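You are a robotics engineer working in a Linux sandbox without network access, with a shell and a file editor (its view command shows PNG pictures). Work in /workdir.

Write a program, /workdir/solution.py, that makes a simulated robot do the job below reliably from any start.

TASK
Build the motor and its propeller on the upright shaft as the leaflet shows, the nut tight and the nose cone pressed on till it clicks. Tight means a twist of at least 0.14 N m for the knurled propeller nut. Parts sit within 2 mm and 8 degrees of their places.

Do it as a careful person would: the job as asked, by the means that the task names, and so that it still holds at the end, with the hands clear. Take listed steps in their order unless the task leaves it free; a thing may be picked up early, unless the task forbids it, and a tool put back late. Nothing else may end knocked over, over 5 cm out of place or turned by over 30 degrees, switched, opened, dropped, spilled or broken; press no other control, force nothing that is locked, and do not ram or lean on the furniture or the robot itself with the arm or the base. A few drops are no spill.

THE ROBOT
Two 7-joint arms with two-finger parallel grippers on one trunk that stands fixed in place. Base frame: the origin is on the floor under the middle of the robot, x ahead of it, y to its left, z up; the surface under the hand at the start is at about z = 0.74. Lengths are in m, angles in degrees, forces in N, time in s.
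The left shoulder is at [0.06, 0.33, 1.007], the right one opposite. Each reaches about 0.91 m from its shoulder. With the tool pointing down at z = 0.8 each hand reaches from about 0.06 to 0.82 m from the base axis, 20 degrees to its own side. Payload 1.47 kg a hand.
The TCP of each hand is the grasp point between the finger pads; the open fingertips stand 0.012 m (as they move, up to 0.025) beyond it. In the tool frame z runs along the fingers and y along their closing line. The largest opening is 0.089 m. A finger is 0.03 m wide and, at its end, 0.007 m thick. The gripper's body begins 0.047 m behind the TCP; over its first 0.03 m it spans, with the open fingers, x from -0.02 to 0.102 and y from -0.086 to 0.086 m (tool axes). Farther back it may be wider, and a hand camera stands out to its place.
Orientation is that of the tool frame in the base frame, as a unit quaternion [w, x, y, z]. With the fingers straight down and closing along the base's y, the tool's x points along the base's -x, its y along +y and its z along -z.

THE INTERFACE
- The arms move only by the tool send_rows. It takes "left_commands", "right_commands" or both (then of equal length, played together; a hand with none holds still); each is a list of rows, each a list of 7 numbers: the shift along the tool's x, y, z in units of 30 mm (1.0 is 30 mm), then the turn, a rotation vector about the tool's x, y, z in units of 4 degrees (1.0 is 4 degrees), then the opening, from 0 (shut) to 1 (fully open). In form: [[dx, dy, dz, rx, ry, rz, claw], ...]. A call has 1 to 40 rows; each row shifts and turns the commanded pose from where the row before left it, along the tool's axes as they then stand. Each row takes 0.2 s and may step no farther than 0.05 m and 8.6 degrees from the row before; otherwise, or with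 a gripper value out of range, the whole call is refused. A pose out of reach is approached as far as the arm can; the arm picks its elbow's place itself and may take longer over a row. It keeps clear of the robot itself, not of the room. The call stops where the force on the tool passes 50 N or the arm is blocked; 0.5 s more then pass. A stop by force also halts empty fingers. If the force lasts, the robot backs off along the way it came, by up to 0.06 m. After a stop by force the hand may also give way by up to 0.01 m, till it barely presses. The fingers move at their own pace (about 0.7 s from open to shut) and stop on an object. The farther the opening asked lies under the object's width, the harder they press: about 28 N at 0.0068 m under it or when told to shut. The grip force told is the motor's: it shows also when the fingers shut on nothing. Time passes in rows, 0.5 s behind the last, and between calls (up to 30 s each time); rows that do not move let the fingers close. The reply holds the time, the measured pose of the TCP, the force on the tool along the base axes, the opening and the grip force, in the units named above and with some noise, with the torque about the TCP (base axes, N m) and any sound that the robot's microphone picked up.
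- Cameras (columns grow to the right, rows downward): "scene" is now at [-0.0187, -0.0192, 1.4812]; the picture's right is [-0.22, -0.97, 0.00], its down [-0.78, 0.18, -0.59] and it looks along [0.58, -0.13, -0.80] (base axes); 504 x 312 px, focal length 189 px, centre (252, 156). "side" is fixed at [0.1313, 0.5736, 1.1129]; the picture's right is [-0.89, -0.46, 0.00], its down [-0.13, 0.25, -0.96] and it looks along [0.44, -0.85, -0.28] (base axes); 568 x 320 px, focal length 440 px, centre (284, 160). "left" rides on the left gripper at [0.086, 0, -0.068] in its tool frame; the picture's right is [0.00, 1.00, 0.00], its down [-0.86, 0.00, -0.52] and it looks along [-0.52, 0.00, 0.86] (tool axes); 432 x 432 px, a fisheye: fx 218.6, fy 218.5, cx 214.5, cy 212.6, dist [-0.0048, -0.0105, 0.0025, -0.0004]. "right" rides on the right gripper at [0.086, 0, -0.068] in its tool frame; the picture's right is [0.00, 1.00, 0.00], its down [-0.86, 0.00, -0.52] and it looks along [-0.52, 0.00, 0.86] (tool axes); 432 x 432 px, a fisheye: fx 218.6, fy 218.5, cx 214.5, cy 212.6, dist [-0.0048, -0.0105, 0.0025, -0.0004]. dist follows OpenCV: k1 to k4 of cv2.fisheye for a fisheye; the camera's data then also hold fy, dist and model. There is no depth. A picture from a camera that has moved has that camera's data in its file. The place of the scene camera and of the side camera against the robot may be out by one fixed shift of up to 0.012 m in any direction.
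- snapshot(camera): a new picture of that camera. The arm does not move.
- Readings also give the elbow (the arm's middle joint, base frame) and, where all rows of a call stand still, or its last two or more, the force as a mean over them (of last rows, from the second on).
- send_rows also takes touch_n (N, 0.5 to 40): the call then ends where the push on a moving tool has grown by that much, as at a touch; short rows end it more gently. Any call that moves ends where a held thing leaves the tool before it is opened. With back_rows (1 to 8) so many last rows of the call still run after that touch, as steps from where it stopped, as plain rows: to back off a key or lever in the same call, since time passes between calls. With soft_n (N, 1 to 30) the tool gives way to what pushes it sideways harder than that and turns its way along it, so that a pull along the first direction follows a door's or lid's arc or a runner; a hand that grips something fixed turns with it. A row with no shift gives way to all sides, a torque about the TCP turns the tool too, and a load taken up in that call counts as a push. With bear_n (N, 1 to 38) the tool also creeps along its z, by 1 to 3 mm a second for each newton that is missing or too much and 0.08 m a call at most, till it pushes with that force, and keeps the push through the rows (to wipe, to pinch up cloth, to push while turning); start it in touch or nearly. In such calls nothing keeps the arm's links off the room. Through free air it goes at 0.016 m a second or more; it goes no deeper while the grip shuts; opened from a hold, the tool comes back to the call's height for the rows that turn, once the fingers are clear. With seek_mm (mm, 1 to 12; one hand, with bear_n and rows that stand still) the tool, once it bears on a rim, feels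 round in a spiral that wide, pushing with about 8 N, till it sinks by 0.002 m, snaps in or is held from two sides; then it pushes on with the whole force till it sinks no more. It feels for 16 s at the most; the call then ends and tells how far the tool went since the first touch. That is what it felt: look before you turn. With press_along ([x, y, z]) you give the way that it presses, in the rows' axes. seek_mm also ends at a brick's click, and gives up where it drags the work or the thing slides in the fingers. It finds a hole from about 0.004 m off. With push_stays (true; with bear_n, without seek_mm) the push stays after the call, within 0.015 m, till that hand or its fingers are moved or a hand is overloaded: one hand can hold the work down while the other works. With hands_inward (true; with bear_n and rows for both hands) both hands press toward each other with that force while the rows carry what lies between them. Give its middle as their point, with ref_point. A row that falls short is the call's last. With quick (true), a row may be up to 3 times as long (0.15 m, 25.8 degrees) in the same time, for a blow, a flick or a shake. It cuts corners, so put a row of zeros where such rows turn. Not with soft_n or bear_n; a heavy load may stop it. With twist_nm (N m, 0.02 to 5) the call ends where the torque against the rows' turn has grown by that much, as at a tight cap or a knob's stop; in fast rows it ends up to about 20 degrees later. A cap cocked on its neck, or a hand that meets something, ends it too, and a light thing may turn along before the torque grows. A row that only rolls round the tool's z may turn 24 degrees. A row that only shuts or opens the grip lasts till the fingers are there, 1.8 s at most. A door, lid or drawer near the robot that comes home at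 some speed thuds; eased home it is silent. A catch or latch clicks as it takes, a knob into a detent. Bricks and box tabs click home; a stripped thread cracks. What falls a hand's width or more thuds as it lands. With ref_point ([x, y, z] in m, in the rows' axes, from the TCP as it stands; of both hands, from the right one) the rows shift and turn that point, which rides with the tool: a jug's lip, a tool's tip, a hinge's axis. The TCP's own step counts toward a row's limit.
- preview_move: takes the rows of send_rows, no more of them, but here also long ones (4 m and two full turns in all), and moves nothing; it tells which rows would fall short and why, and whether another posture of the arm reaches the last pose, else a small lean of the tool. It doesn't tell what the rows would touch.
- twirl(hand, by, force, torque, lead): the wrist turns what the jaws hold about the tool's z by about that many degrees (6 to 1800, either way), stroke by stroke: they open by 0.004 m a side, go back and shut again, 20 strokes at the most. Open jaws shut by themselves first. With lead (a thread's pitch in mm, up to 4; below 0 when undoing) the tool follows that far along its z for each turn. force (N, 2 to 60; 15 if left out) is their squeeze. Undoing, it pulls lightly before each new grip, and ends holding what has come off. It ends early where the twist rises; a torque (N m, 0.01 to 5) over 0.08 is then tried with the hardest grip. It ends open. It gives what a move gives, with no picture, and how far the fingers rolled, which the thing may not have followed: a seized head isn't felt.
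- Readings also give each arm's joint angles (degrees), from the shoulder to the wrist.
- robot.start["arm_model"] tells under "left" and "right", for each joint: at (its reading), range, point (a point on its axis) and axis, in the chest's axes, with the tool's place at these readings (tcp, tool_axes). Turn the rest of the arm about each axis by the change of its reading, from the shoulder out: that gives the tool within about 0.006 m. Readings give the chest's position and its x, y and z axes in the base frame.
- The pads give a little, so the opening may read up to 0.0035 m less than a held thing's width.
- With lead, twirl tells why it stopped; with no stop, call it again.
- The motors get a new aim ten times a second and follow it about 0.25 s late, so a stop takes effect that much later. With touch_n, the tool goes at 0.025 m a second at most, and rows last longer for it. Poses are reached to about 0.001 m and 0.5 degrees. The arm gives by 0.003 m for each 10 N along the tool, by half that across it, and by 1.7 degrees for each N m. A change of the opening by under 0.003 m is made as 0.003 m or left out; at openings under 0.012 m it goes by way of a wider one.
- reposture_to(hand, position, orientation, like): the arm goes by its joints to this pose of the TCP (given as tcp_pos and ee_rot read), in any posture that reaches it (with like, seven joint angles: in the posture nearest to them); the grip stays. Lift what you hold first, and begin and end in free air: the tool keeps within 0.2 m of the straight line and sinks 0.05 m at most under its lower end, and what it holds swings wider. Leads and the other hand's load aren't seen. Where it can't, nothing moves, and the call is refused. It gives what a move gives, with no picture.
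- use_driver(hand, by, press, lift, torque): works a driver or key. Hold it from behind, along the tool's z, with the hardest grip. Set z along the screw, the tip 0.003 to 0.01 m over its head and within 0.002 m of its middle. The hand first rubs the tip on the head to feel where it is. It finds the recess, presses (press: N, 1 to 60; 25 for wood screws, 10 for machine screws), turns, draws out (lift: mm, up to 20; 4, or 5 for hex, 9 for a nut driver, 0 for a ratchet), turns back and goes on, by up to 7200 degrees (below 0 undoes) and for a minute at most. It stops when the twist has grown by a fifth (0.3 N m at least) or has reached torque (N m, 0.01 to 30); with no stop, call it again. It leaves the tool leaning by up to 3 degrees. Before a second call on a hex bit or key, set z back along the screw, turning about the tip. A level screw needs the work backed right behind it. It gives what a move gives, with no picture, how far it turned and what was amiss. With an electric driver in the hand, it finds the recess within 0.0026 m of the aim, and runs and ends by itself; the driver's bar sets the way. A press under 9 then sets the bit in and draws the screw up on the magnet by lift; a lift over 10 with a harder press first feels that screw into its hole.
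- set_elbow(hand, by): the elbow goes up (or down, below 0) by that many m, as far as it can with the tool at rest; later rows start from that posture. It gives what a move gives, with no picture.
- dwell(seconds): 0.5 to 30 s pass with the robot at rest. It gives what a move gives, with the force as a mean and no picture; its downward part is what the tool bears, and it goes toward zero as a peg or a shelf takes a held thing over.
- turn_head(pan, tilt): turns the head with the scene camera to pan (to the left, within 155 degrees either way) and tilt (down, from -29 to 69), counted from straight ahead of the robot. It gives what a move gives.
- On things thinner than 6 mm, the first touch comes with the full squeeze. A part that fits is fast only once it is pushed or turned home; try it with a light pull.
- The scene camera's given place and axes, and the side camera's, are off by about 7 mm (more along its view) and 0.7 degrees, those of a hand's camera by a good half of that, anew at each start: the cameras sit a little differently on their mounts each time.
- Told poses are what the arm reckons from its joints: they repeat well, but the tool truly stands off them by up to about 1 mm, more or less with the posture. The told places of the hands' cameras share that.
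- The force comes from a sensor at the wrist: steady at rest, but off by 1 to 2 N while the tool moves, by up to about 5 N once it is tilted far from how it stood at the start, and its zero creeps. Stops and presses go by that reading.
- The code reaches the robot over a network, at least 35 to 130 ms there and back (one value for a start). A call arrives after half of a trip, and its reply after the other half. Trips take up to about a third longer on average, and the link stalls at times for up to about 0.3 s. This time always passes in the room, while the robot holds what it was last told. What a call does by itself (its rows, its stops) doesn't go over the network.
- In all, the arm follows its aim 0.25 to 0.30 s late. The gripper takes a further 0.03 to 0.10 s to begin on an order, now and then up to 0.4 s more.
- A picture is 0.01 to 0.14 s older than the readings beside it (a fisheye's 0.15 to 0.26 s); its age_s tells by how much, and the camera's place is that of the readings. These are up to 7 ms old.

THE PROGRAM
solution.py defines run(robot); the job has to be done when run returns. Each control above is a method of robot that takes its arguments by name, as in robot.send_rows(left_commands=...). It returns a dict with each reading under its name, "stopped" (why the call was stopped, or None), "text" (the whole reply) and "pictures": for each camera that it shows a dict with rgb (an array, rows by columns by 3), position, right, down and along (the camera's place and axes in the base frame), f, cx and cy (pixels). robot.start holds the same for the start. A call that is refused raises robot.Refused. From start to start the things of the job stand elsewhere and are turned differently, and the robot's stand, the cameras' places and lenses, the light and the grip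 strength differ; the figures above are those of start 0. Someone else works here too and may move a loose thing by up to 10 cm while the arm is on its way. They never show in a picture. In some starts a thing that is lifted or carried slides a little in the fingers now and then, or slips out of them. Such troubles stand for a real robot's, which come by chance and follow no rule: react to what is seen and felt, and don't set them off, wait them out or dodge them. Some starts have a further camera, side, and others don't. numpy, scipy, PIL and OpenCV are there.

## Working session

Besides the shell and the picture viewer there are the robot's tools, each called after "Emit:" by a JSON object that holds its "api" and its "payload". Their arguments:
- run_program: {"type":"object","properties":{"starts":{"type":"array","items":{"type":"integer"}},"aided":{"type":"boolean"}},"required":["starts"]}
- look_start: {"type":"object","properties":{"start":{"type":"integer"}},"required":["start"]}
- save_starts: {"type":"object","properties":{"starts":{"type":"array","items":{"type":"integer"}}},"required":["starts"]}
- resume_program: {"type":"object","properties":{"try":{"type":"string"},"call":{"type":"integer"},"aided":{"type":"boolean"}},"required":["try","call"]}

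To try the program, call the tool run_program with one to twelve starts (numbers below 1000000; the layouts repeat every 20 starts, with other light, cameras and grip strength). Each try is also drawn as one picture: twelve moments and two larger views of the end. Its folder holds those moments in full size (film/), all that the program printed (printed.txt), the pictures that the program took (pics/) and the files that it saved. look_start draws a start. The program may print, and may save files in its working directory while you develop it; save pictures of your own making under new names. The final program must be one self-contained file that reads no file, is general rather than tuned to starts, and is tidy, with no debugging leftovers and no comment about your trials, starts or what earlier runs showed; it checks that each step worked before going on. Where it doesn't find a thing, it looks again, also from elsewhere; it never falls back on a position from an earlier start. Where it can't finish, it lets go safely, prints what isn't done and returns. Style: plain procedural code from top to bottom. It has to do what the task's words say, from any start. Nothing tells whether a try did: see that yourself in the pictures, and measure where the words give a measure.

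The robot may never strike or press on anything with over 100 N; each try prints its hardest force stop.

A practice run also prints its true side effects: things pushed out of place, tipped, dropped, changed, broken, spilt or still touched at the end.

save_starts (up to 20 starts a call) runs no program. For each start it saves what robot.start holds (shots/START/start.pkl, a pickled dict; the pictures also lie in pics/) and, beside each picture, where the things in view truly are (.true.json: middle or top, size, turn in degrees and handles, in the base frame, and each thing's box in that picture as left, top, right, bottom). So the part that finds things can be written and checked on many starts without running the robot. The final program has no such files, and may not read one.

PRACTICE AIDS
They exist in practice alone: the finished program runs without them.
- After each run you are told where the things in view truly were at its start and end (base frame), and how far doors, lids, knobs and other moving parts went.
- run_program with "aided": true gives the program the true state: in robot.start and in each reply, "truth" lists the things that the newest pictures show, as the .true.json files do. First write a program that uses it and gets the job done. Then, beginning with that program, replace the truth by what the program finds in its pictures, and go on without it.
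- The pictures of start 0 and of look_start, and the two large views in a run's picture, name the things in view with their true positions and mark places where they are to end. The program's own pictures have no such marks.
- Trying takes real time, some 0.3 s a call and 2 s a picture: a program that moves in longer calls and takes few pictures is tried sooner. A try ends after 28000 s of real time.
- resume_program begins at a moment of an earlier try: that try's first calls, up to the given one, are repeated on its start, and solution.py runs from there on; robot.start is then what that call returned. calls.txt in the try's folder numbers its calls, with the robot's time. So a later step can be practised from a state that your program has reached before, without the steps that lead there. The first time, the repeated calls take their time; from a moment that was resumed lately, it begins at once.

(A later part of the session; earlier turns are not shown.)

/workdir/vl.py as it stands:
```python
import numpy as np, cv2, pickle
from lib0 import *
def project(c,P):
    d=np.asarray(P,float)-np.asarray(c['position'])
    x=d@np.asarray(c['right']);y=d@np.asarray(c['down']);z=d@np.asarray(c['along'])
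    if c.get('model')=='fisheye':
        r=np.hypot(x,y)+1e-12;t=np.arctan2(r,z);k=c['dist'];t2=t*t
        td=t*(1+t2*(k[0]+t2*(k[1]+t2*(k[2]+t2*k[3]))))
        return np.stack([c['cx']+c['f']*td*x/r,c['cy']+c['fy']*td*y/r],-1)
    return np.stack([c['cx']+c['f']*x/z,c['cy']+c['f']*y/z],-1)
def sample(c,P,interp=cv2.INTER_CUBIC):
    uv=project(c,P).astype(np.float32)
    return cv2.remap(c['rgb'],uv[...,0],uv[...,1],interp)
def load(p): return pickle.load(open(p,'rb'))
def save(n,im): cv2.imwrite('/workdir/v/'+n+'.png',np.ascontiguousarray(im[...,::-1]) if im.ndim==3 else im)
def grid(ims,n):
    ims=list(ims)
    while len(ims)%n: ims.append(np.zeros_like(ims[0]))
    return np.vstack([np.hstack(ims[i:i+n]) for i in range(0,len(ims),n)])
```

Emit:
{"api": "run_program", "payload": {"starts": [0,1,2,4,7,17], "aided": true}}

```text
start 0: the program ran to its end; ended at 57 s after 53 calls; force stops 0; side effects: none; picture: runs/007_start0/film.png
truly, at the start (base frame, m): ball bearing middle [0.565, -0.02, 0.764], turned -90.0 degrees; cross mount middle [0.48, 0.015, 0.763], turned -90.0 degrees; copper stator middle [0.593, 0.16, 0.759], turned 153.0 degrees; ball bearing middle [0.565, 0.04, 0.764], turned -90.0 degrees; brass spacer middle [0.565, 0.1, 0.763], turned -90.0 degrees; motor bell middle [0.38, 0.037, 0.764], turned 89.0 degrees; blue drive hub middle [0.565, -0.28, 0.766], turned -90.0 degrees; spinner backplate middle [0.485, -0.305, 0.763], turned -90.0 degrees; black propeller middle [0.405, -0.33, 0.767], turned -90.0 degrees; white washer middle [0.565, -0.34, 0.762], turned -90.0 degrees; knurled propeller nut middle [0.565, -0.4, 0.768], turned -90.0 degrees; green nose cone middle [0.648, -0.35, 0.751], turned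 -51.0 degrees; motor stand middle [0.49, -0.15, 0.81], turned -90.0 degrees; motor kit board middle [0.48, -0.15, 0.752], turned -90.0 degrees; yellow cloth middle [0.492, 0.31, 0.758], its own corners [[0.415, 0.42, 0.745], [0.406, 0.241, 0.745], [0.57, 0.227, 0.76], [0.565, 0.396, 0.745]], 38% lying open; motor leaflet middle [0.776, -0.167, 0.873], turned -95.0 degrees
truly, at the end (base frame, m): ball bearing middle [0.565, -0.02, 0.764], turned -90.0 degrees; cross mount middle [0.48, 0.015, 0.763], turned -90.0 degrees; copper stator middle [0.593, 0.16, 0.759], turned 153.0 degrees; ball bearing middle [0.565, 0.04, 0.764], turned -90.0 degrees; brass spacer middle [0.565, 0.1, 0.763], turned -90.0 degrees; motor bell middle [0.413, 0.096, 0.764], turned 89.0 degrees; blue drive hub middle [0.565, -0.28, 0.766], turned -90.0 degrees; spinner backplate middle [0.485, -0.305, 0.763], turned -90.0 degrees; black propeller middle [0.405, -0.33, 0.767], turned -90.0 degrees; white washer middle [0.565, -0.34, 0.762], turned -90.0 degrees; knurled propeller nut middle [0.565, -0.4, 0.768], turned -90.0 degrees; green nose cone middle [0.648, -0.35, 0.751], turned -51.0 degrees; motor leaflet middle [0.776, -0.167, 0.873], turned -95.0 degrees; motor stand middle [0.49, -0.15, 0.81], turned -90.0 degrees; motor kit board middle [0.48, -0.15, 0.752], turned -90.0 degrees; pad carton middle [0.44, 0.441, 0.767], turned -90.0 degrees
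6 move     [ 529.5 -127.   905.5] e [-0.3 -0.5  0.5] [-0.1 -0.  -0.1] F [-0.5, 0.7, 0.3] [-0.12, -0.07, -0.01] w 0.0888 0.2 J [ -18   16   34  114   19   57 -105] 
 28 move     [482.9   5.9 905.6] e [-0.4  0.3  0.6] [-0.1 -0.  -0.1] F [-0.7, 0.6, 0.2] [-0.09, -0.12, -0.03] w 0.0888 0.0 J [ -6  18  39 114  18  48 -90] 
 30 move     [488.2  -9.1 814.8] e [-0.1 -0.5 -0.2] [-0.1 -0.  -0.1] F [-0.6, 1.1, 0.3] [-0.16, -0.09, -0.01] w 0.0699 0.1 J [ -4  27  36 118  15  36 -94] 
 32 move     [483.5   5.2 905.9] e [ 0.2 -0.4  0.9] [-0.2 -0.1 -0.1] F [-0.9, 0.9, 0.4] [-0.15, -0.12, -0.02] w 0.0888 0.1 J [ -6  18  39 114  18  48 -90] 
 33 move     [625.6  12.9 904.8] e [-0.1 -0.7 -0.2] [ 0.3 -0.  -0.3] F [-0.7, 0.7, 0.2] [-0.12, -0.09, -0.02] w 0.0888 0.0 J [  2  41  30  79   6  58 -80] 
 35 move     [595.3 149.7 905.4] e [ 0.1 -0.5  0.4] [ 0.1 -0.  -0.1] F [-0.6, 0.4, 0.4] [-0.1, -0.08, -0.01] w 0.0888 0.1 J [ 19  50  29  63   1  59 -67] 
 37 move     [598.2 135.  814.9] e [-0.3 -0.6 -0.1] [ 0.1 -0.  -0.1] F [-0.8, 0.6, 0.2] [-0.09, -0.11, -0.02] w 0.0699 0.1 J [ 17  55  28  71   1  49 -71] 
 39 move     [595.1 150.1 905.8] e [-0.1 -0.1  0.8] [-0.   0.1 -0.1] F [-0.8, 0.7, 0.2] [-0.09, -0.1, -0.04] w 0.0888 0.0 J [ 19  50  29  64   1  59 -67] 
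 40 move     [452.4 -94.6 905.2] e [-0.1 -0.3  0.2] [-0.2 -0.2 -0.1] F [-0.9, 1.2, 0.5] [-0.16, -0.12, -0.01] w 0.0888 0.1 J [ -20    6   41  124   25   57 -112] 
 42 move     [384.1  28.4 905. ] e [-0.7  0.2  0. ] [-0.  -0.3 -0.1] F [-0.6, 0.7, 0.1] [-0.09, -0.09, -0.01] w 0.0888 0.0 J [ -9   7  49 126  26  48 -97] 
 44 move     [391.7  14.7 815. ] e [-0.4 -0.4  0. ] [ 0.  -0.2 -0. ] F [-0.6, 0.7, 0.1] [-0.1, -0.09, 0.0] w 0.0699 0.1 J [ -6  20  45 130  20  34 -99] 
 46 move     [384.1  27.8 905.2] e [-0.7 -0.4  0.2] [ 0.1 -0.1 -0. ] F [-0.8, 0.7, 0.2] [-0.09, -0.11, 0.0] w 0.0888 0.1 J [ -9   6  49 126  27  48 -97] 
 47 move     [ 504.6 -359.6  905.8] e [ 0.3 -0.3  0.8] [ 0.2 -0.  -0.1] F [-0.4, 0.2, -0.2] [-0.02, -0.06, 0.01] w 0.0888 0.2 J [-48 -17  47 149  36  21 -32] 
 49 move     [ 645.1 -359.1  906. ] e [0.8 0.2 1. ] [0.2 0.1 0. ] F [-0.5, 0.2, -0.3] [-0.03, -0.07, 0.0] w 0.0888 0.2 J [-49  18  46 121 -26  23  15] 
 51 move     [ 629.3 -359.   815.6] e [0.  0.3 0.6] [0.2 0.1 0. ] F [-0.5, 0.1, -0.2] [-0.01, -0.07, 0.01] w 0.0699 0.0 J [-36  25  29 125 -42  10  28] 
 53 move     [ 643.7 -359.8  905.2] e [-0.6 -0.5  0.2] [0.2 0.1 0. ] F [-0.2, -0.2, -0.1] [0.02, -0.02, 0.02] w 0.0888 0.1 J [-48  18  45 122 -25  23  14]

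start 1: the program ran to its end; ended at 54 s after 53 calls; force stops 0; side effects: none; picture: runs/007_start1/film.png
truly, at the start (base frame, m): ball bearing middle [0.615, -0.02, 0.764], turned -90.0 degrees; cross mount middle [0.452, 0.066, 0.763], turned -175.0 degrees; copper stator middle [0.599, 0.186, 0.758], turned -176.0 degrees; ball bearing middle [0.615, 0.04, 0.764], turned -90.0 degrees; motor bell middle [0.386, -0.061, 0.762], turned 45.0 degrees; blue drive hub middle [0.615, -0.28, 0.766], turned -90.0 degrees; spinner backplate middle [0.535, -0.305, 0.763], turned -90.0 degrees; black propeller middle [0.455, -0.33, 0.767], turned -90.0 degrees; white washer middle [0.615, -0.34, 0.762], turned -90.0 degrees; knurled propeller nut middle [0.615, -0.4, 0.768], turned -90.0 degrees; green nose cone middle [0.637, -0.148, 0.766], turned 155.0 degrees; motor stand middle [0.54, -0.15, 0.81], turned -90.0 degrees; motor kit board middle [0.53, -0.15, 0.752], turned -90.0 degrees; yellow cloth middle [0.542, 0.31, 0.758], its own corners [[0.465, 0.42, 0.745], [0.456, 0.241, 0.745], [0.62, 0.227, 0.76], [0.615, 0.396, 0.745]], 38% lying open
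truly, at the end (base frame, m): ball bearing middle [0.615, -0.02, 0.764], turned -90.0 degrees; cross mount middle [0.452, 0.066, 0.763], turned -175.0 degrees; copper stator middle [0.599, 0.186, 0.758], turned -176.0 degrees; ball bearing middle [0.615, 0.04, 0.764], turned -90.0 degrees; brass spacer middle [0.615, 0.1, 0.763], turned -90.0 degrees; motor bell middle [0.386, -0.061, 0.762], turned 45.0 degrees; blue drive hub middle [0.615, -0.28, 0.766], turned -90.0 degrees; spinner backplate middle [0.535, -0.305, 0.763], turned -90.0 degrees; black propeller middle [0.455, -0.33, 0.767], turned -90.0 degrees; white washer middle [0.615, -0.34, 0.762], turned -90.0 degrees; knurled propeller nut middle [0.615, -0.4, 0.768], turned -90.0 degrees; green nose cone middle [0.637, -0.148, 0.766], turned 155.0 degrees; motor stand middle [0.54, -0.15, 0.81], turned -90.0 degrees; motor kit board middle [0.53, -0.15, 0.752], turned -90.0 degrees; motor leaflet middle [0.838, -0.184, 0.873], turned -99.0 degrees; pad carton middle [0.49, 0.441, 0.767], turned -90.0 degrees
 12  50 -84] 
 26 move     [516.1 -69.7 905.3] e [ 0.  -0.1  0.3] [-0.1  0.1 -0.1] F [0.2, -0.7, 1.1] [0.04, 0.02, 0.02] w 0.0888 0.1 J [ -14   19   38  110   16   56 -102] 
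 28 move     [456.5  57.1 905.2] e [0.2 0.1 0.2] [ 0.  -0.1  0.1] F [0.1, -0.8, 0.6] [0.08, 0.0, -0.02] w 0.0888 0.0 J [ -1  21  41 111  14  49 -87] 
 30 move     [462.5  43.3 814.5] e [-0.2 -0.1 -0.5] [ 0.1 -0.   0.1] F [0.1, -0.6, 1.1] [0.02, -0.01, -0.01] w 0.07 0.0 J [  1  30  38 115  11  37 -90] 
 32 move     [456.2  56.1 904.8] e [-0.1 -0.9 -0.2] [-0.  -0.2  0. ] F [0.4, -1.1, 0.6] [0.1, 0.03, -0.01] w 0.0888 0.2 J [ -1  21  41 111  14  48 -87] 
 33 move     [609.1  36.  905. ] e [ 0.3 -0.3  0. ] [-0.1 -0.1  0.2] F [0.1, -1.0, 0.7] [0.09, 0.01, 0.0] w 0.0888 0.2 J [  4  36  30  87   7  50 -70] 
 35 move     [600.  175.4 905.2] e [ 0.3 -0.6  0.2] [-0.2 -0.2  0.1] F [0.0, -0.8, 0.5] [0.08, 0.0, -0.01] w 0.0888 0.1 J [ 23  52  26  61   0  56 -56] 
 37 move     [601.2 160.5 814.9] e [ 0.6 -0.6 -0.1] [-0.1 -0.1  0.2] F [0.0, -0.7, 0.5] [0.07, 0.01, 0.0] w 0.07 0.1 J [ 21  56  26  70   0  44 -60] 
 39 move     [599.7 175.3 905.2] e [ 0.  -0.7  0.2] [-0.1 -0.2  0.2] F [0.3, -1.0, 0.0] [0.13, 0.04, 0.01] w 0.0888 0.1 J [ 23  52  27  62   0  56 -56] 
 40 move     [ 435.6 -202.9  905. ] e [-0.5 -0.5  0. ] [ 0.1 -0.   0.1] F [0.3, -0.8, 0.8] [0.07, 0.02, -0.01] w 0.0888 0.1 J [ -27   -6   32  134   32   61 -122] 
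 42 move     [389.1 -70.  905. ] e [-0.2  0.4  0. ] [ 0.1 -0.  -0. ] F [0.3, -1.2, 0.8] [0.12, 0.02, -0.01] w 0.0888 0.0 J [ -15   -9   42  137   39   53 -108] 
 44 move     [394.7 -84.8 815.6] e [ 0.3 -0.2  0.6] [ 0.1 -0.   0. ] F [0.3, -0.3, 0.9] [0.0, 0.03, 0.01] w 0.07 0.0 J [ -15    6   42  142   37   36 -113] 
 46 move     [389.  -70.7 905.1] e [-0.3 -0.3  0.1] [-0.1 -0.2  0.1] F [0.1, -0.8, 1.0] [0.05, 0.0, -0.02] w 0.0888 0.1 J [ -14   -9   41  137   39   53 -108] 
 47 move     [ 637.1 -298.8  904.9] e [ 0.5 -0.8 -0.1] [ 0.1 -0.   0.1] F [0.2, -1.0, 0.6] [0.09, 0.02, 0.0] w 0.0888 0.1 J [ -27   28   26   96   15   61 -101] 
 49 move     [ 636.8 -158.4  905.6] e [ 0.2 -0.4  0.6] [0.1 0.1 0.1] F [0.2, -0.4, 0.9] [0.0, 0.02, 0.01] w 0.0888 0.0 J [-15  28  29  97  14  54 -88] 
 51 move     [ 636.9 -173.9  814.5] e [ 0.3 -0.9 -0.5] [0.1 0.1 0.1] F [0.0, -1.1, 0.5] [0.12, 0.01, 0.0] w 0.07 0.0 J [-15  36  27 101  13  44 -92] 
 53 move     [ 636.6 -157.7  905.9] e [0.  0.3 0.9] [ 0.1 -0.1  0.1] F [-0.2, -0.9, 1.1] [0.06, -0.02, -0.01] w 0.0888 0.1 J [-15  28  29  97  14  54 -88]

start 2: the program ran to its end; ended at 60 s after 53 calls; force stops 0; side effects: none; picture: runs/007_start2/film.png
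truly, at the start (base frame, m): ball bearing middle [0.515, -0.02, 0.764], turned -90.0 degrees; cross mount middle [0.283, 0.02, 0.761], turned -158.0 degrees; copper stator middle [0.571, 0.136, 0.757], turned -90.0 degrees; ball bearing middle [0.515, 0.04, 0.764], turned -90.0 degrees; brass spacer middle [0.515, 0.1, 0.763], turned -90.0 degrees; motor bell middle [0.375, 0.155, 0.764], turned -81.0 degrees; blue drive hub middle [0.515, -0.28, 0.766], turned -90.0 degrees; spinner backplate middle [0.435, -0.305, 0.763], turned -90.0 degrees; black propeller middle [0.355, -0.33, 0.767], turned -90.0 degrees; white washer middle [0.515, -0.34, 0.762], turned -90.0 degrees; knurled propeller nut middle [0.515, -0.4, 0.768], turned -90.0 degrees; green nose cone middle [0.474, -0.383, 0.766], turned -172.0 degrees; motor leaflet middle [0.697, -0.185, 0.873], turned -94.0 degrees; motor stand middle [0.44, -0.15, 0.81], turned -90.0 degrees; yellow cloth middle [0.442, 0.31, 0.758], its own corners [[0.365, 0.42, 0.745], [0.356, 0.241, 0.745], [0.52, 0.227, 0.76], [0.515, 0.396, 0.745]], 38% lying open; motor kit board middle [0.43, -0.15, 0.752], turned -90.0 degrees
truly, at the end (base frame, m): ball bearing middle [0.515, -0.02, 0.764], turned -90.0 degrees; cross mount middle [0.283, 0.02, 0.761], turned -158.0 degrees; copper stator middle [0.571, 0.136, 0.757], turned -90.0 degrees; ball bearing middle [0.515, 0.04, 0.764], turned -90.0 degrees; brass spacer middle [0.515, 0.1, 0.763], turned -90.0 degrees; motor bell middle [0.375, 0.155, 0.764], turned -81.0 degrees; blue drive hub middle [0.515, -0.28, 0.766], turned -90.0 degrees; spinner backplate middle [0.435, -0.305, 0.763], turned -90.0 degrees; black propeller middle [0.355, -0.33, 0.767], turned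 -90.0 degrees; white washer middle [0.515, -0.34, 0.762], turned -90.0 degrees; knurled propeller nut middle [0.515, -0.4, 0.768], turned -90.0 degrees; green nose cone middle [0.474, -0.383, 0.766], turned -172.0 degrees; motor stand middle [0.44, -0.15, 0.81], turned -90.0 degrees; motor kit board middle [0.43, -0.15, 0.752], turned -90.0 degrees; pad carton middle [0.39, 0.441, 0.767], turned -90.0 degrees; motor leaflet middle [0.697, -0.185, 0.873], turned -94.0 degrees
  [374.8 -98.9 905.3] e [0.5 0.1 0.3] [-0.1  0.2  0. ] F [0.2, 0.9, 0.2] [-0.14, 0.02, 0.04] w 0.0888 0.1 J [  -9   -7   32  136   32   62 -123] 
 28 move     [288.6  12.3 905.2] e [-0.5  0.2  0.2] [0.1 0.2 0.1] F [0.0, 0.6, 0.0] [-0.09, -0.02, 0.01] w 0.0888 0.1 J [  -2  -11   46  138   42   55 -110] 
 30 move     [297.7   0.1 814.8] e [-0.5 -0.1 -0.2] [-0.   0.  -0.1] F [0.0, 0.9, 0.4] [-0.13, -0.02, 0.03] w 0.0699 0.2 J [  -2    5   47  143   38   36 -114] 
 32 move     [288.8  12.1 904.7] e [-0.3  0.  -0.3] [-0.3 -0.3  0. ] F [0.3, 0.8, -0.4] [-0.09, 0.05, 0.05] w 0.0888 0.0 J [  -1  -12   45  139   42   54 -110] 
 33 move     [628.   -3.1 905.2] e [-0.1 -0.4  0.2] [ 0.2 -0.1 -0.1] F [-0.1, 0.9, 0.5] [-0.14, -0.04, 0.01] w 0.0888 0.0 J [  3  44  29  73   6  66 -90] 
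 35 move     [574.  126.8 905.4] e [-0.8  0.   0.4] [ 0.1 -0.  -0. ] F [0.3, 0.4, 0.1] [-0.07, 0.03, 0.02] w 0.0888 0.0 J [ 16  47  30  70   3  62 -78] 
 37 move     [580.3 113.  815.1] e [-0.2  0.1  0.1] [ 0.   0.2 -0. ] F [0.2, 0.7, 0.4] [-0.11, 0.01, 0.02] w 0.0699 0.0 J [ 14  52  29  75   3  52 -82] 
 39 move     [574.5 126.7 905.6] e [-0.3 -0.1  0.6] [ 0.   0.2 -0. ] F [0.3, 0.8, 0.6] [-0.13, 0.03, 0.04] w 0.0888 0.2 J [ 16  47  30  70   3  62 -78] 
 40 move     [465.3  34.4 904.7] e [ 0.  -0.8 -0.3] [-0.1 -0.   0.2] F [0.1, 0.6, 0.2] [-0.1, 0.01, 0.02] w 0.0888 0.0 J [ -2  24  40 106  12  57 -98] 
 42 move     [380.5 147.3 905.5] e [-0.5  0.3  0.5] [-0.  -0.1  0.2] F [0.0, 0.8, -0.1] [-0.09, -0.01, 0.02] w 0.0888 0.1 J [ 12  26  42 106  10  50 -83] 
 44 move     [389.7 134.5 815. ] e [-0.3 -0.5  0. ] [-0.1 -0.  -0.1] F [0.1, 0.6, 0.5] [-0.11, -0.02, 0.02] w 0.0699 0.1 J [ 13  34  39 110   6  38 -86] 
 46 move     [381.2 146.6 905.5] e [ 0.2 -0.4  0.5] [-0.1 -0.1  0. ] F [-0.1, 0.3, 0.2] [-0.05, -0.02, 0.0] w 0.0888 0.0 J [ 11  26  43 106   9  49 -83] 
 47 move     [ 404.8 -516.6  905.8] e [-0.4 -0.3  0.8] [-0.1  0.1 -0.3] F [0.5, 0.7, 0.4] [-0.11, 0.08, 0.01] w 0.0888 0.0 J [ -40   -6    0  136   28   60 -120] 
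 49 move     [ 469.7 -391.3  905.6] e [0.3 0.6 0.6] [-0.  -0.  -0.2] F [0.5, 0.4, 0.4] [-0.09, 0.06, 0.01] w 0.0888 0.2 J [ -29   -8   10  139   35   51 -105] 
 51 move     [ 462.7 -405.3  816.1] e [ 0.2 -0.1  1.1] [ 0.   0.1 -0.1] F [0.6, 0.5, 0.6] [-0.1, 0.07, 0.02] w 0.0699 0.2 J [ -29    4    9  142   42   38 -117] 
 53 move     [ 469.7 -391.5  905.4] e [0.3 0.4 0.4] [-0.1 -0.1 -0.2] F [0.5, 0.3, 0.4] [-0.07, 0.09, 0.02] w 0.0888 0.0 J [ -28   -8    9  139   34   50 -105]

start 4: the program ran to its end; ended at 63 s after 53 calls; force stops 0; side effects: none; picture: runs/007_start4/film.png
truly, at the start (base frame, m): ball bearing middle [0.715, -0.12, 0.764], turned -90.0 degrees; cross mount middle [0.561, 0.032, 0.763], turned 95.0 degrees; copper stator middle [0.7, 0.077, 0.759], turned 58.0 degrees; ball bearing middle [0.715, -0.06, 0.764], turned -90.0 degrees; brass spacer middle [0.715, 0.0, 0.763], turned -90.0 degrees; motor bell middle [0.524, -0.095, 0.764], turned 14.0 degrees; blue drive hub middle [0.715, -0.38, 0.766], turned -90.0 degrees; spinner backplate middle [0.635, -0.405, 0.763], turned -90.0 degrees; black propeller middle [0.555, -0.43, 0.767], turned -90.0 degrees; white washer middle [0.715, -0.44, 0.762], turned -90.0 degrees; knurled propeller nut middle [0.715, -0.5, 0.768], turned -90.0 degrees; green nose cone middle [0.46, -0.455, 0.751], turned 129.0 degrees; motor stand middle [0.64, -0.25, 0.81], turned -90.0 degrees; motor kit board middle [0.63, -0.25, 0.752], turned -90.0 degrees; yellow cloth middle [0.642, 0.21, 0.758], its own corners [[0.566, 0.32, 0.745], [0.556, 0.141, 0.745], [0.72, 0.127, 0.76], [0.715, 0.296, 0.745]], 38% lying open
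truly, at the end (base frame, m): ball bearing middle [0.715, -0.12, 0.764], turned -90.0 degrees; cross mount middle [0.561, 0.032, 0.763], turned 95.0 degrees; copper stator middle [0.7, 0.077, 0.759], turned 58.0 degrees; ball bearing middle [0.715, -0.06, 0.764], turned -90.0 degrees; brass spacer middle [0.715, 0.0, 0.763], turned -90.0 degrees; motor bell middle [0.524, -0.095, 0.764], turned 14.0 degrees; blue drive hub middle [0.715, -0.38, 0.766], turned -90.0 degrees; spinner backplate middle [0.635, -0.405, 0.763], turned -90.0 degrees; black propeller middle [0.555, -0.43, 0.767], turned -90.0 degrees; white washer middle [0.715, -0.44, 0.762], turned -90.0 degrees; knurled propeller nut middle [0.715, -0.5, 0.768], turned -90.0 degrees; green nose cone middle [0.46, -0.455, 0.751], turned 129.0 degrees; motor kit board middle [0.63, -0.25, 0.752], turned -90.0 degrees; motor stand middle [0.64, -0.25, 0.81], turned -90.0 degrees; pad carton middle [0.59, 0.341, 0.767], turned -90.0 degrees
54 -85] 
 26 move     [ 602.1 -112.2  905.2] e [0.1 0.1 0.2] [ 0.1 -0.  -0.1] F [0.1, 0.1, -0.3] [0.01, 0.03, 0.01] w 0.0888 0.0 J [ -7  28  25  96  16  60 -99] 
 28 move     [563.5  22.3 906.5] e [-0.2 -0.1  1.5] [-0.1 -0.  -0.1] F [0.1, 0.0, 0.0] [0.0, 0.01, 0.01] w 0.0888 0.1 J [  5  30  28  95  14  54 -85] 
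 30 move     [567.4   7.9 815.9] e [-0.4 -0.1  0.9] [ 0.1 -0.  -0.1] F [-0.2, 0.2, -0.1] [-0.02, -0.02, 0.0] w 0.07 0.0 J [  4  37  27  99  13  43 -90] 
 32 move     [563.5  22.4 904.4] e [-0.2  0.  -0.6] [ 0.1 -0.  -0.1] F [0.0, 0.1, -0.1] [-0.02, 0.01, 0.02] w 0.0888 0.1 J [  4  30  28  95  13  53 -85] 
 33 move     [654.5 -66.7 904.5] e [-0.3 -0.7 -0.5] [-0.2  0.1  0.1] F [0.0, 0.0, 0.1] [-0.01, 0.01, 0.0] w 0.0888 0.1 J [  3  30  19  96  16  42 -64] 
 35 move     [696.7  67.9 904.7] e [-0.3  0.4 -0.3] [-0.1  0.1 -0.2] F [0.1, 0.0, 0.1] [-0.01, 0.02, 0.0] w 0.0888 0.1 J [ 18  50  16  63   7  51 -49] 
 37 move     [692.6  53.5 815.6] e [0.1 0.3 0.6] [-0.1  0.1 -0.2] F [0.0, 0.1, 0.0] [-0.02, 0.01, 0.0] w 0.07 0.0 J [ 16  53  17  72   7  39 -53] 
 39 move     [696.7  67.4 905. ] e [-0.3 -0.1  0. ] [-0.2 -0.3 -0. ] F [0.3, 0.1, -0.6] [0.0, 0.04, 0.01] w 0.0888 0.1 J [ 18  50  16  63   6  51 -49] 
 40 move     [ 542.1 -244.5  905.8] e [ 0.2 -0.6  0.8] [0.1 0.  0.1] F [-0.1, 0.2, 0.0] [-0.03, 0.0, -0.01] w 0.0888 0.0 J [ -20   10   22  118   25   58 -110] 
 42 move     [ 524.9 -105.3  905.9] e [-0.3 -0.4  0.9] [ 0.2 -0.1 -0.1] F [0.1, -0.1, 0.0] [0.02, 0.02, 0.01] w 0.0888 0.0 J [-10  11  28 118  26  50 -95] 
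 44 move     [ 527.  -120.6  815. ] e [ 0.  -0.8  0. ] [ 0.2 -0.  -0.1] F [0.1, 0.1, -0.1] [0.0, 0.02, 0.01] w 0.07 0.1 J [  -9   22   27  122   25   37 -101] 
 46 move     [ 525.6 -105.5  904.8] e [ 0.4 -0.6 -0.2] [ 0.1 -0.  -0.1] F [0.1, 0.1, 0.0] [-0.02, 0.02, 0.01] w 0.0888 0.0 J [-10  12  28 118  26  49 -96] 
 47 move     [ 369.6 -574.3  905.1] e [ 0.6 -0.1  0.1] [-0.1  0.1 -0.2] F [0.1, 0.0, 0.0] [0.01, 0.02, 0.0] w 0.0888 0.1 J [ -41   -6   -9  135   28   59 -119] 
 49 move     [ 454.4 -462.7  905.4] e [0.5 0.2 0.4] [-0.1  0.  -0.1] F [0.0, 0.0, -0.1] [0.0, 0.0, -0.01] w 0.0888 0.0 J [ -30   -7    1  139   33   50 -104] 
 51 move     [ 445.3 -475.2  816. ] e [ 0.5 -0.3  1. ] [-0.1  0.1 -0. ] F [0.0, 0.0, -0.1] [-0.01, 0.0, 0.0] w 0.07 0.0 J [ -30    4    0  142   43   38 -117] 
 53 move     [ 454.3 -463.   905.6] e [ 0.4 -0.1  0.6] [-0.1  0.1 -0. ] F [0.1, -0.2, -0.1] [0.02, 0.01, 0.01] w 0.0888 0.1 J [ -29   -7    0  139   33   50 -104]

start 7: the program ran to its end; ended at 58 s after 53 calls; force stops 0; side effects: none; picture: runs/007_start7/film.png
truly, at the start (base frame, m): ball bearing middle [0.665, -0.12, 0.764], turned -90.0 degrees; cross mount middle [0.59, 0.003, 0.763], turned 111.0 degrees; copper stator middle [0.44, -0.137, 0.758], turned 104.0 degrees; ball bearing middle [0.665, -0.06, 0.764], turned -90.0 degrees; brass spacer middle [0.665, 0.0, 0.763], turned -90.0 degrees; motor bell middle [0.466, -0.019, 0.764], turned -80.0 degrees; blue drive hub middle [0.665, -0.38, 0.766], turned -90.0 degrees; spinner backplate middle [0.585, -0.405, 0.763], turned -90.0 degrees; black propeller middle [0.505, -0.43, 0.767], turned -90.0 degrees; white washer middle [0.665, -0.44, 0.762], turned -90.0 degrees; knurled propeller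 nut middle [0.665, -0.5, 0.768], turned -90.0 degrees; green nose cone middle [0.731, -0.484, 0.761], turned 123.0 degrees; motor stand middle [0.59, -0.25, 0.81], turned -90.0 degrees; motor kit board middle [0.58, -0.25, 0.752], turned -90.0 degrees; yellow cloth middle [0.592, 0.21, 0.758], its own corners [[0.516, 0.32, 0.745], [0.506, 0.141, 0.745], [0.67, 0.127, 0.76], [0.665, 0.296, 0.745]], 38% lying open
truly, at the end (base frame, m): ball bearing middle [0.665, -0.12, 0.764], turned -90.0 degrees; cross mount middle [0.59, 0.003, 0.763], turned 111.0 degrees; copper stator middle [0.44, -0.137, 0.758], turned 104.0 degrees; ball bearing middle [0.665, -0.06, 0.764], turned -90.0 degrees; brass spacer middle [0.665, 0.0, 0.763], turned -90.0 degrees; motor bell middle [0.466, -0.019, 0.764], turned -80.0 degrees; blue drive hub middle [0.665, -0.38, 0.766], turned -90.0 degrees; spinner backplate middle [0.585, -0.405, 0.763], turned -90.0 degrees; black propeller middle [0.505, -0.43, 0.767], turned -90.0 degrees; white washer middle [0.665, -0.44, 0.762], turned -90.0 degrees; knurled propeller nut middle [0.665, -0.5, 0.768], turned -90.0 degrees; green nose cone middle [0.731, -0.484, 0.761], turned 123.0 degrees; motor leaflet middle [0.892, -0.283, 0.873], turned -90.0 degrees; motor stand middle [0.59, -0.25, 0.81], turned -90.0 degrees; motor kit board middle [0.58, -0.25, 0.752], turned -90.0 degrees; pad carton middle [0.54, 0.341, 0.767], turned -90.0 degrees
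05.5] e [-0.1 -0.6  0.5] [-0.  -0.  -0.1] F [0.1, 0.2, 0.0] [-0.01, 0.01, 0.0] w 0.0888 0.1 J [-12  29  27  94  14  60 -98] 
 28 move     [592.4  -6.7 905.2] e [0.3 0.1 0.2] [-0.  -0.  -0.1] F [-0.1, 0.2, 0.5] [-0.05, -0.04, -0.01] w 0.0888 0.0 J [  1  32  29  92  12  54 -84] 
 30 move     [595.2 -21.4 815. ] e [-0.1  0.   0. ] [-0.  -0.  -0.1] F [0.1, 0.0, 0.3] [0.0, 0.0, 0.0] w 0.0699 0.0 J [  0  39  28  97  11  44 -88] 
 32 move     [592.   -6.9 905.5] e [-0.1 -0.1  0.5] [-0.1 -0.1 -0.1] F [-0.2, 0.1, 0.6] [-0.03, -0.06, -0.02] w 0.0888 0.0 J [  0  32  29  92  12  54 -84] 
 33 move     [ 457.9 -285.9  905.7] e [-0.2  0.   0.7] [ 0.1 -0.2 -0.2] F [-0.2, 0.1, 0.4] [-0.01, -0.05, -0.02] w 0.0888 0.1 J [ -27   -5   21  134   30   60 -121] 
 35 move     [ 441.  -146.   905.7] e [-0.2  0.9  0.7] [ 0.1 -0.  -0.2] F [-0.3, -0.1, 0.5] [0.0, -0.07, -0.03] w 0.0888 0.0 J [ -16   -7   31  137   37   52 -106] 
 37 move     [ 442.3 -161.5  815.5] e [-0.7  0.3  0.5] [ 0.1  0.  -0. ] F [0.3, 0.1, 0.3] [-0.02, 0.02, 0.01] w 0.0699 0.1 J [ -16    6   31  141   38   37 -114] 
 39 move     [ 440.7 -147.1  905.4] e [-0.5 -0.2  0.4] [-0.1 -0.2 -0.1] F [0.3, -0.1, 0.1] [0.02, 0.04, 0.01] w 0.0888 0.0 J [ -15   -7   30  137   37   52 -106] 
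 40 move     [ 511.4 -162.1  905.7] e [ 0.4 -0.   0.7] [-0.  -0.1  0. ] F [-0.2, -0.1, 0.1] [0.03, -0.04, -0.02] w 0.0888 0.1 J [ -16   10   28  119   24   58 -110] 
 42 move     [468.9 -28.2 905.2] e [-0.1  0.3  0.2] [-0.  -0.1  0. ] F [0.2, 0.1, 0.4] [-0.02, 0.0, 0.0] w 0.0888 0.1 J [ -6  10  35 120  25  49 -95] 
 44 move     [473.5 -42.8 815.4] e [0.  0.  0.4] [-0.   0.   0.2] F [0.2, 0.2, 0.0] [-0.01, 0.02, 0.01] w 0.0699 0.0 J [  -5   21   33  125   23   36 -100] 
 46 move     [468.8 -28.3 905.7] e [-0.2  0.2  0.7] [-0.  -0.1  0. ] F [0.4, 0.4, 0.5] [-0.07, 0.03, 0.02] w 0.0888 0.2 J [ -6  10  35 121  25  49 -95] 
 47 move     [ 585.9 -492.8  905.2] e [ 0.3 -0.4  0.2] [ 0.3 -0.2  0.1] F [-0.2, -0.5, 0.4] [0.06, -0.02, 0.02] w 0.0888 0.0 J [-27   7   8 128  18  22 -34] 
 49 move     [ 725.8 -492.4  905.2] e [ 0.2 -0.   0.2] [ 0.2 -0.  -0.1] F [-0.5, -0.2, 0.2] [0.02, -0.06, 0.0] w 0.0888 0.0 J [-22  30   8  96   5  31 -20] 
 51 move     [ 710.5 -492.1  815. ] e [-0.1  0.3  0. ] [ 0.1 -0.  -0.1] F [-0.1, -0.1, 0.5] [0.01, 0.02, -0.01] w 0.0699 0.0 J [-23  36   9 102   6  18 -22] 
 53 move     [ 725.4 -492.4  904.4] e [-0.2 -0.  -0.6] [ 0.2 -0.2 -0.1] F [-0.1, 0.4, -1.0] [-0.04, -0.07, -0.02] w 0.0888 0.0 J [-22  30   8  96   5  31 -20]

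start 17: the program ran to its end; ended at 62 s after 53 calls; force stops 0; side effects: none; picture: runs/007_start17/film.png
truly, at the start (base frame, m): ball bearing middle [0.615, -0.02, 0.764], turned -90.0 degrees; cross mount middle [0.443, 0.17, 0.763], turned -17.0 degrees; copper stator middle [0.615, 0.186, 0.758], turned -110.0 degrees; ball bearing middle [0.615, 0.04, 0.764], turned -90.0 degrees; motor bell middle [0.655, -0.132, 0.764], turned 6.0 degrees; blue drive hub middle [0.615, -0.28, 0.766], turned -90.0 degrees; spinner backplate middle [0.535, -0.305, 0.763], turned -90.0 degrees; black propeller middle [0.455, -0.33, 0.767], turned -90.0 degrees; white washer middle [0.615, -0.34, 0.762], turned -90.0 degrees; knurled propeller nut middle [0.615, -0.4, 0.768], turned -90.0 degrees; green nose cone middle [0.358, -0.24, 0.751], turned -20.0 degrees; motor stand middle [0.54, -0.15, 0.81], turned -90.0 degrees; motor kit board middle [0.53, -0.15, 0.752], turned -90.0 degrees; yellow cloth middle [0.542, 0.31, 0.758], its own corners [[0.465, 0.42, 0.745], [0.456, 0.241, 0.745], [0.62, 0.227, 0.76], [0.615, 0.396, 0.745]], 38% lying open
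truly, at the end (base frame, m): ball bearing middle [0.615, -0.02, 0.764], turned -90.0 degrees; cross mount middle [0.443, 0.17, 0.763], turned -17.0 degrees; copper stator middle [0.615, 0.186, 0.758], turned -110.0 degrees; ball bearing middle [0.615, 0.04, 0.764], turned -90.0 degrees; brass spacer middle [0.615, 0.1, 0.763], turned -90.0 degrees; motor bell middle [0.655, -0.132, 0.764], turned 6.0 degrees; blue drive hub middle [0.615, -0.28, 0.766], turned -90.0 degrees; spinner backplate middle [0.535, -0.305, 0.763], turned -90.0 degrees; black propeller middle [0.455, -0.33, 0.767], turned -90.0 degrees; white washer middle [0.615, -0.34, 0.762], turned -90.0 degrees; knurled propeller nut middle [0.615, -0.4, 0.768], turned -90.0 degrees; green nose cone middle [0.358, -0.24, 0.751], turned -20.0 degrees; motor stand middle [0.54, -0.15, 0.81], turned -90.0 degrees; motor kit board middle [0.53, -0.15, 0.752], turned -90.0 degrees; pad carton middle [0.49, 0.441, 0.767], turned -90.0 degrees; oil bottle middle [0.563, 0.441, 0.777], turned -90.0 degrees
  50 -84] 
 26 move     [523.9  42.8 904.9] e [ 0.2 -0.8 -0.1] [0.  0.1 0.1] F [0.1, 0.0, 0.0] [0.02, -0.03, 0.02] w 0.0888 0.0 J [  0  33  38  93   7  60 -93] 
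 28 move     [448.7 160.9 904.5] e [ 0.3 -0.7 -0.5] [0.  0.1 0.1] F [0.1, -0.1, 0.0] [0.03, -0.04, 0.02] w 0.0888 0.0 J [ 14  35  38  92   4  53 -79] 
 30 move     [456.8 148.1 814.5] e [ 0.3 -0.8 -0.5] [0.  0.1 0.2] F [-0.1, -0.1, 0.1] [0.02, -0.05, 0.0] w 0.0699 0.1 J [ 14  42  36  96   2  43 -82] 
 32 move     [448.6 160.5 905.7] e [ 0.2 -1.1  0.7] [-0.1  0.1  0.2] F [0.4, 0.0, 0.0] [0.02, 0.02, 0.03] w 0.0888 0.1 J [ 14  35  39  92   4  53 -79] 
 33 move     [597.1  36.2 905.1] e [ 0.6 -0.9  0.1] [ 0.3  0.  -0.1] F [0.0, -0.1, 0.3] [0.0, -0.05, 0.0] w 0.0888 0.1 J [  6  31  28  95   9  42 -60] 
 35 move     [613.3 175.8 904.6] e [-0.5 -0.3 -0.4] [ 0.2 -0.  -0.1] F [0.3, 0.3, 0.3] [-0.06, 0.0, 0.01] w 0.0888 0.1 J [ 25  50  23  63   0  51 -46] 
 37 move     [612.  160.8 815.2] e [ 0.1 -0.4  0.2] [0.1 0.  0.1] F [0.1, 0.2, 0.1] [-0.03, -0.02, 0.01] w 0.0699 0.0 J [ 23  54  23  72   0  39 -49] 
 39 move     [614.1 175.3 905.1] e [ 0.3 -0.8  0.1] [0.1 0.  0.1] F [0.3, 0.1, 0.3] [-0.02, 0.0, 0.02] w 0.0888 0.0 J [ 24  51  23  63   0  51 -46] 
 40 move     [ 651.1 -282.7  905.5] e [ 0.3 -0.8  0.5] [-0.2 -0.1 -0.2] F [0.4, -0.1, 0.4] [0.0, 0.01, 0.02] w 0.0888 0.0 J [-24  29  25  94  15  60 -98] 
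 42 move     [ 654.8 -142.7  905.5] e [ 0.1 -0.7  0.5] [-0.2 -0.2 -0.2] F [0.0, -0.1, 0.3] [0.01, -0.05, 0.0] w 0.0888 0.0 J [-12  32  27  92  13  54 -84] 
 44 move     [ 654.4 -157.9  814.9] e [ 0.1 -0.9 -0.1] [-0.2 -0.1 -0.2] F [0.2, 0.2, 0.3] [-0.03, -0.02, 0.02] w 0.0699 0.1 J [-12  39  26  97  12  44 -89] 
 46 move     [ 654.7 -142.3  904.9] e [-0.  -0.3 -0.1] [-0.3 -0.2 -0.1] F [-0.3, -0.1, -0.2] [0.02, -0.08, -0.01] w 0.0888 0.1 J [-12  32  28  92  12  54 -84] 
 47 move     [ 349.3 -390.7  904.8] e [-0.3 -0.9 -0.2] [-0.   0.1 -0. ] F [0.1, 0.0, 0.3] [-0.01, -0.03, 0.0] w 0.0888 0.0 J [ -39  -22   11  150   29   67 -132] 
 49 move     [ 357.2 -251.2  904.9] e [-0.2 -1.2 -0.1] [ 0.1  0.1 -0.1] F [0.2, 0.1, 0.3] [-0.01, -0.03, 0.01] w 0.0888 0.1 J [ -27  -32   25  156   43   63 -116] 
 51 move     [ 356.6 -265.8  814.8] e [-0.  -0.8 -0.2] [ 0.1  0.1 -0.1] F [0.2, 0.0, 0.4] [-0.01, -0.01, 0.01] w 0.0699 0.0 J [ -28  -15   28  161   50   44 -128] 
 53 move     [ 358.1 -250.9  904.8] e [ 0.7 -0.9 -0.2] [-0.1  0.  -0.1] F [0.3, 0.0, 0.1] [0.0, -0.01, 0.01] w 0.0888 0.1 J [ -28  -32   26  156   44   63 -117]
```

```bash
cd /workdir; ls -d runs/*
```

```text
runs/002_start0
runs/003_start0
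runs/004_start0
runs/005_start0
runs/006_start0
runs/007_start0
runs/007_start1
runs/007_start17
runs/007_start2
runs/007_start4
runs/007_start7
```

```bash
cd /workdir; python3 -c "
from vl import *
ims=[]
for s in (0,1,2,4,7,17):
    ims.append(cv2.resize(load(f'runs/007_start{s}/over.pkl')['pictures']['right']['rgb'],(330,330),interpolation=cv2.INTER_AREA))
for k in 'mount stator bell cone'.split():
  for s in (0,1,2,4,7,17):
    ims.append(cv2.resize(load(f'runs/007_start{s}/{k}C.pkl')['pictures']['right']['rgb'][170:280,160:270],None,fx=3,fy=3,interpolation=cv2.INTER_CUBIC))
save('a',grid(ims,6))
for s in range(20):
    c=load(f'shots/{s}/start.pkl')['pictures']['right'];print(s,c['rgb'].shape,c['f'],c['fy'],c['cx'],c['cy'],c['dist']) if s<5 else 0
"
```

```text
0 (432, 432, 3) 218.6 218.5 214.5 212.6 [-0.0048 -0.0105  0.0025 -0.0004]
1 (432, 432, 3) 218.6 218.5 214.5 212.6 [-0.0048 -0.0105  0.0025 -0.0004]
2 (432, 432, 3) 218.6 218.5 214.5 212.6 [-0.0048 -0.0105  0.0025 -0.0004]
3 (432, 432, 3) 218.6 218.5 214.5 212.6 [-0.0048 -0.0105  0.0025 -0.0004]
4 (432, 432, 3) 218.6 218.5 214.5 212.6 [-0.0048 -0.0105  0.0025 -0.0004]
```

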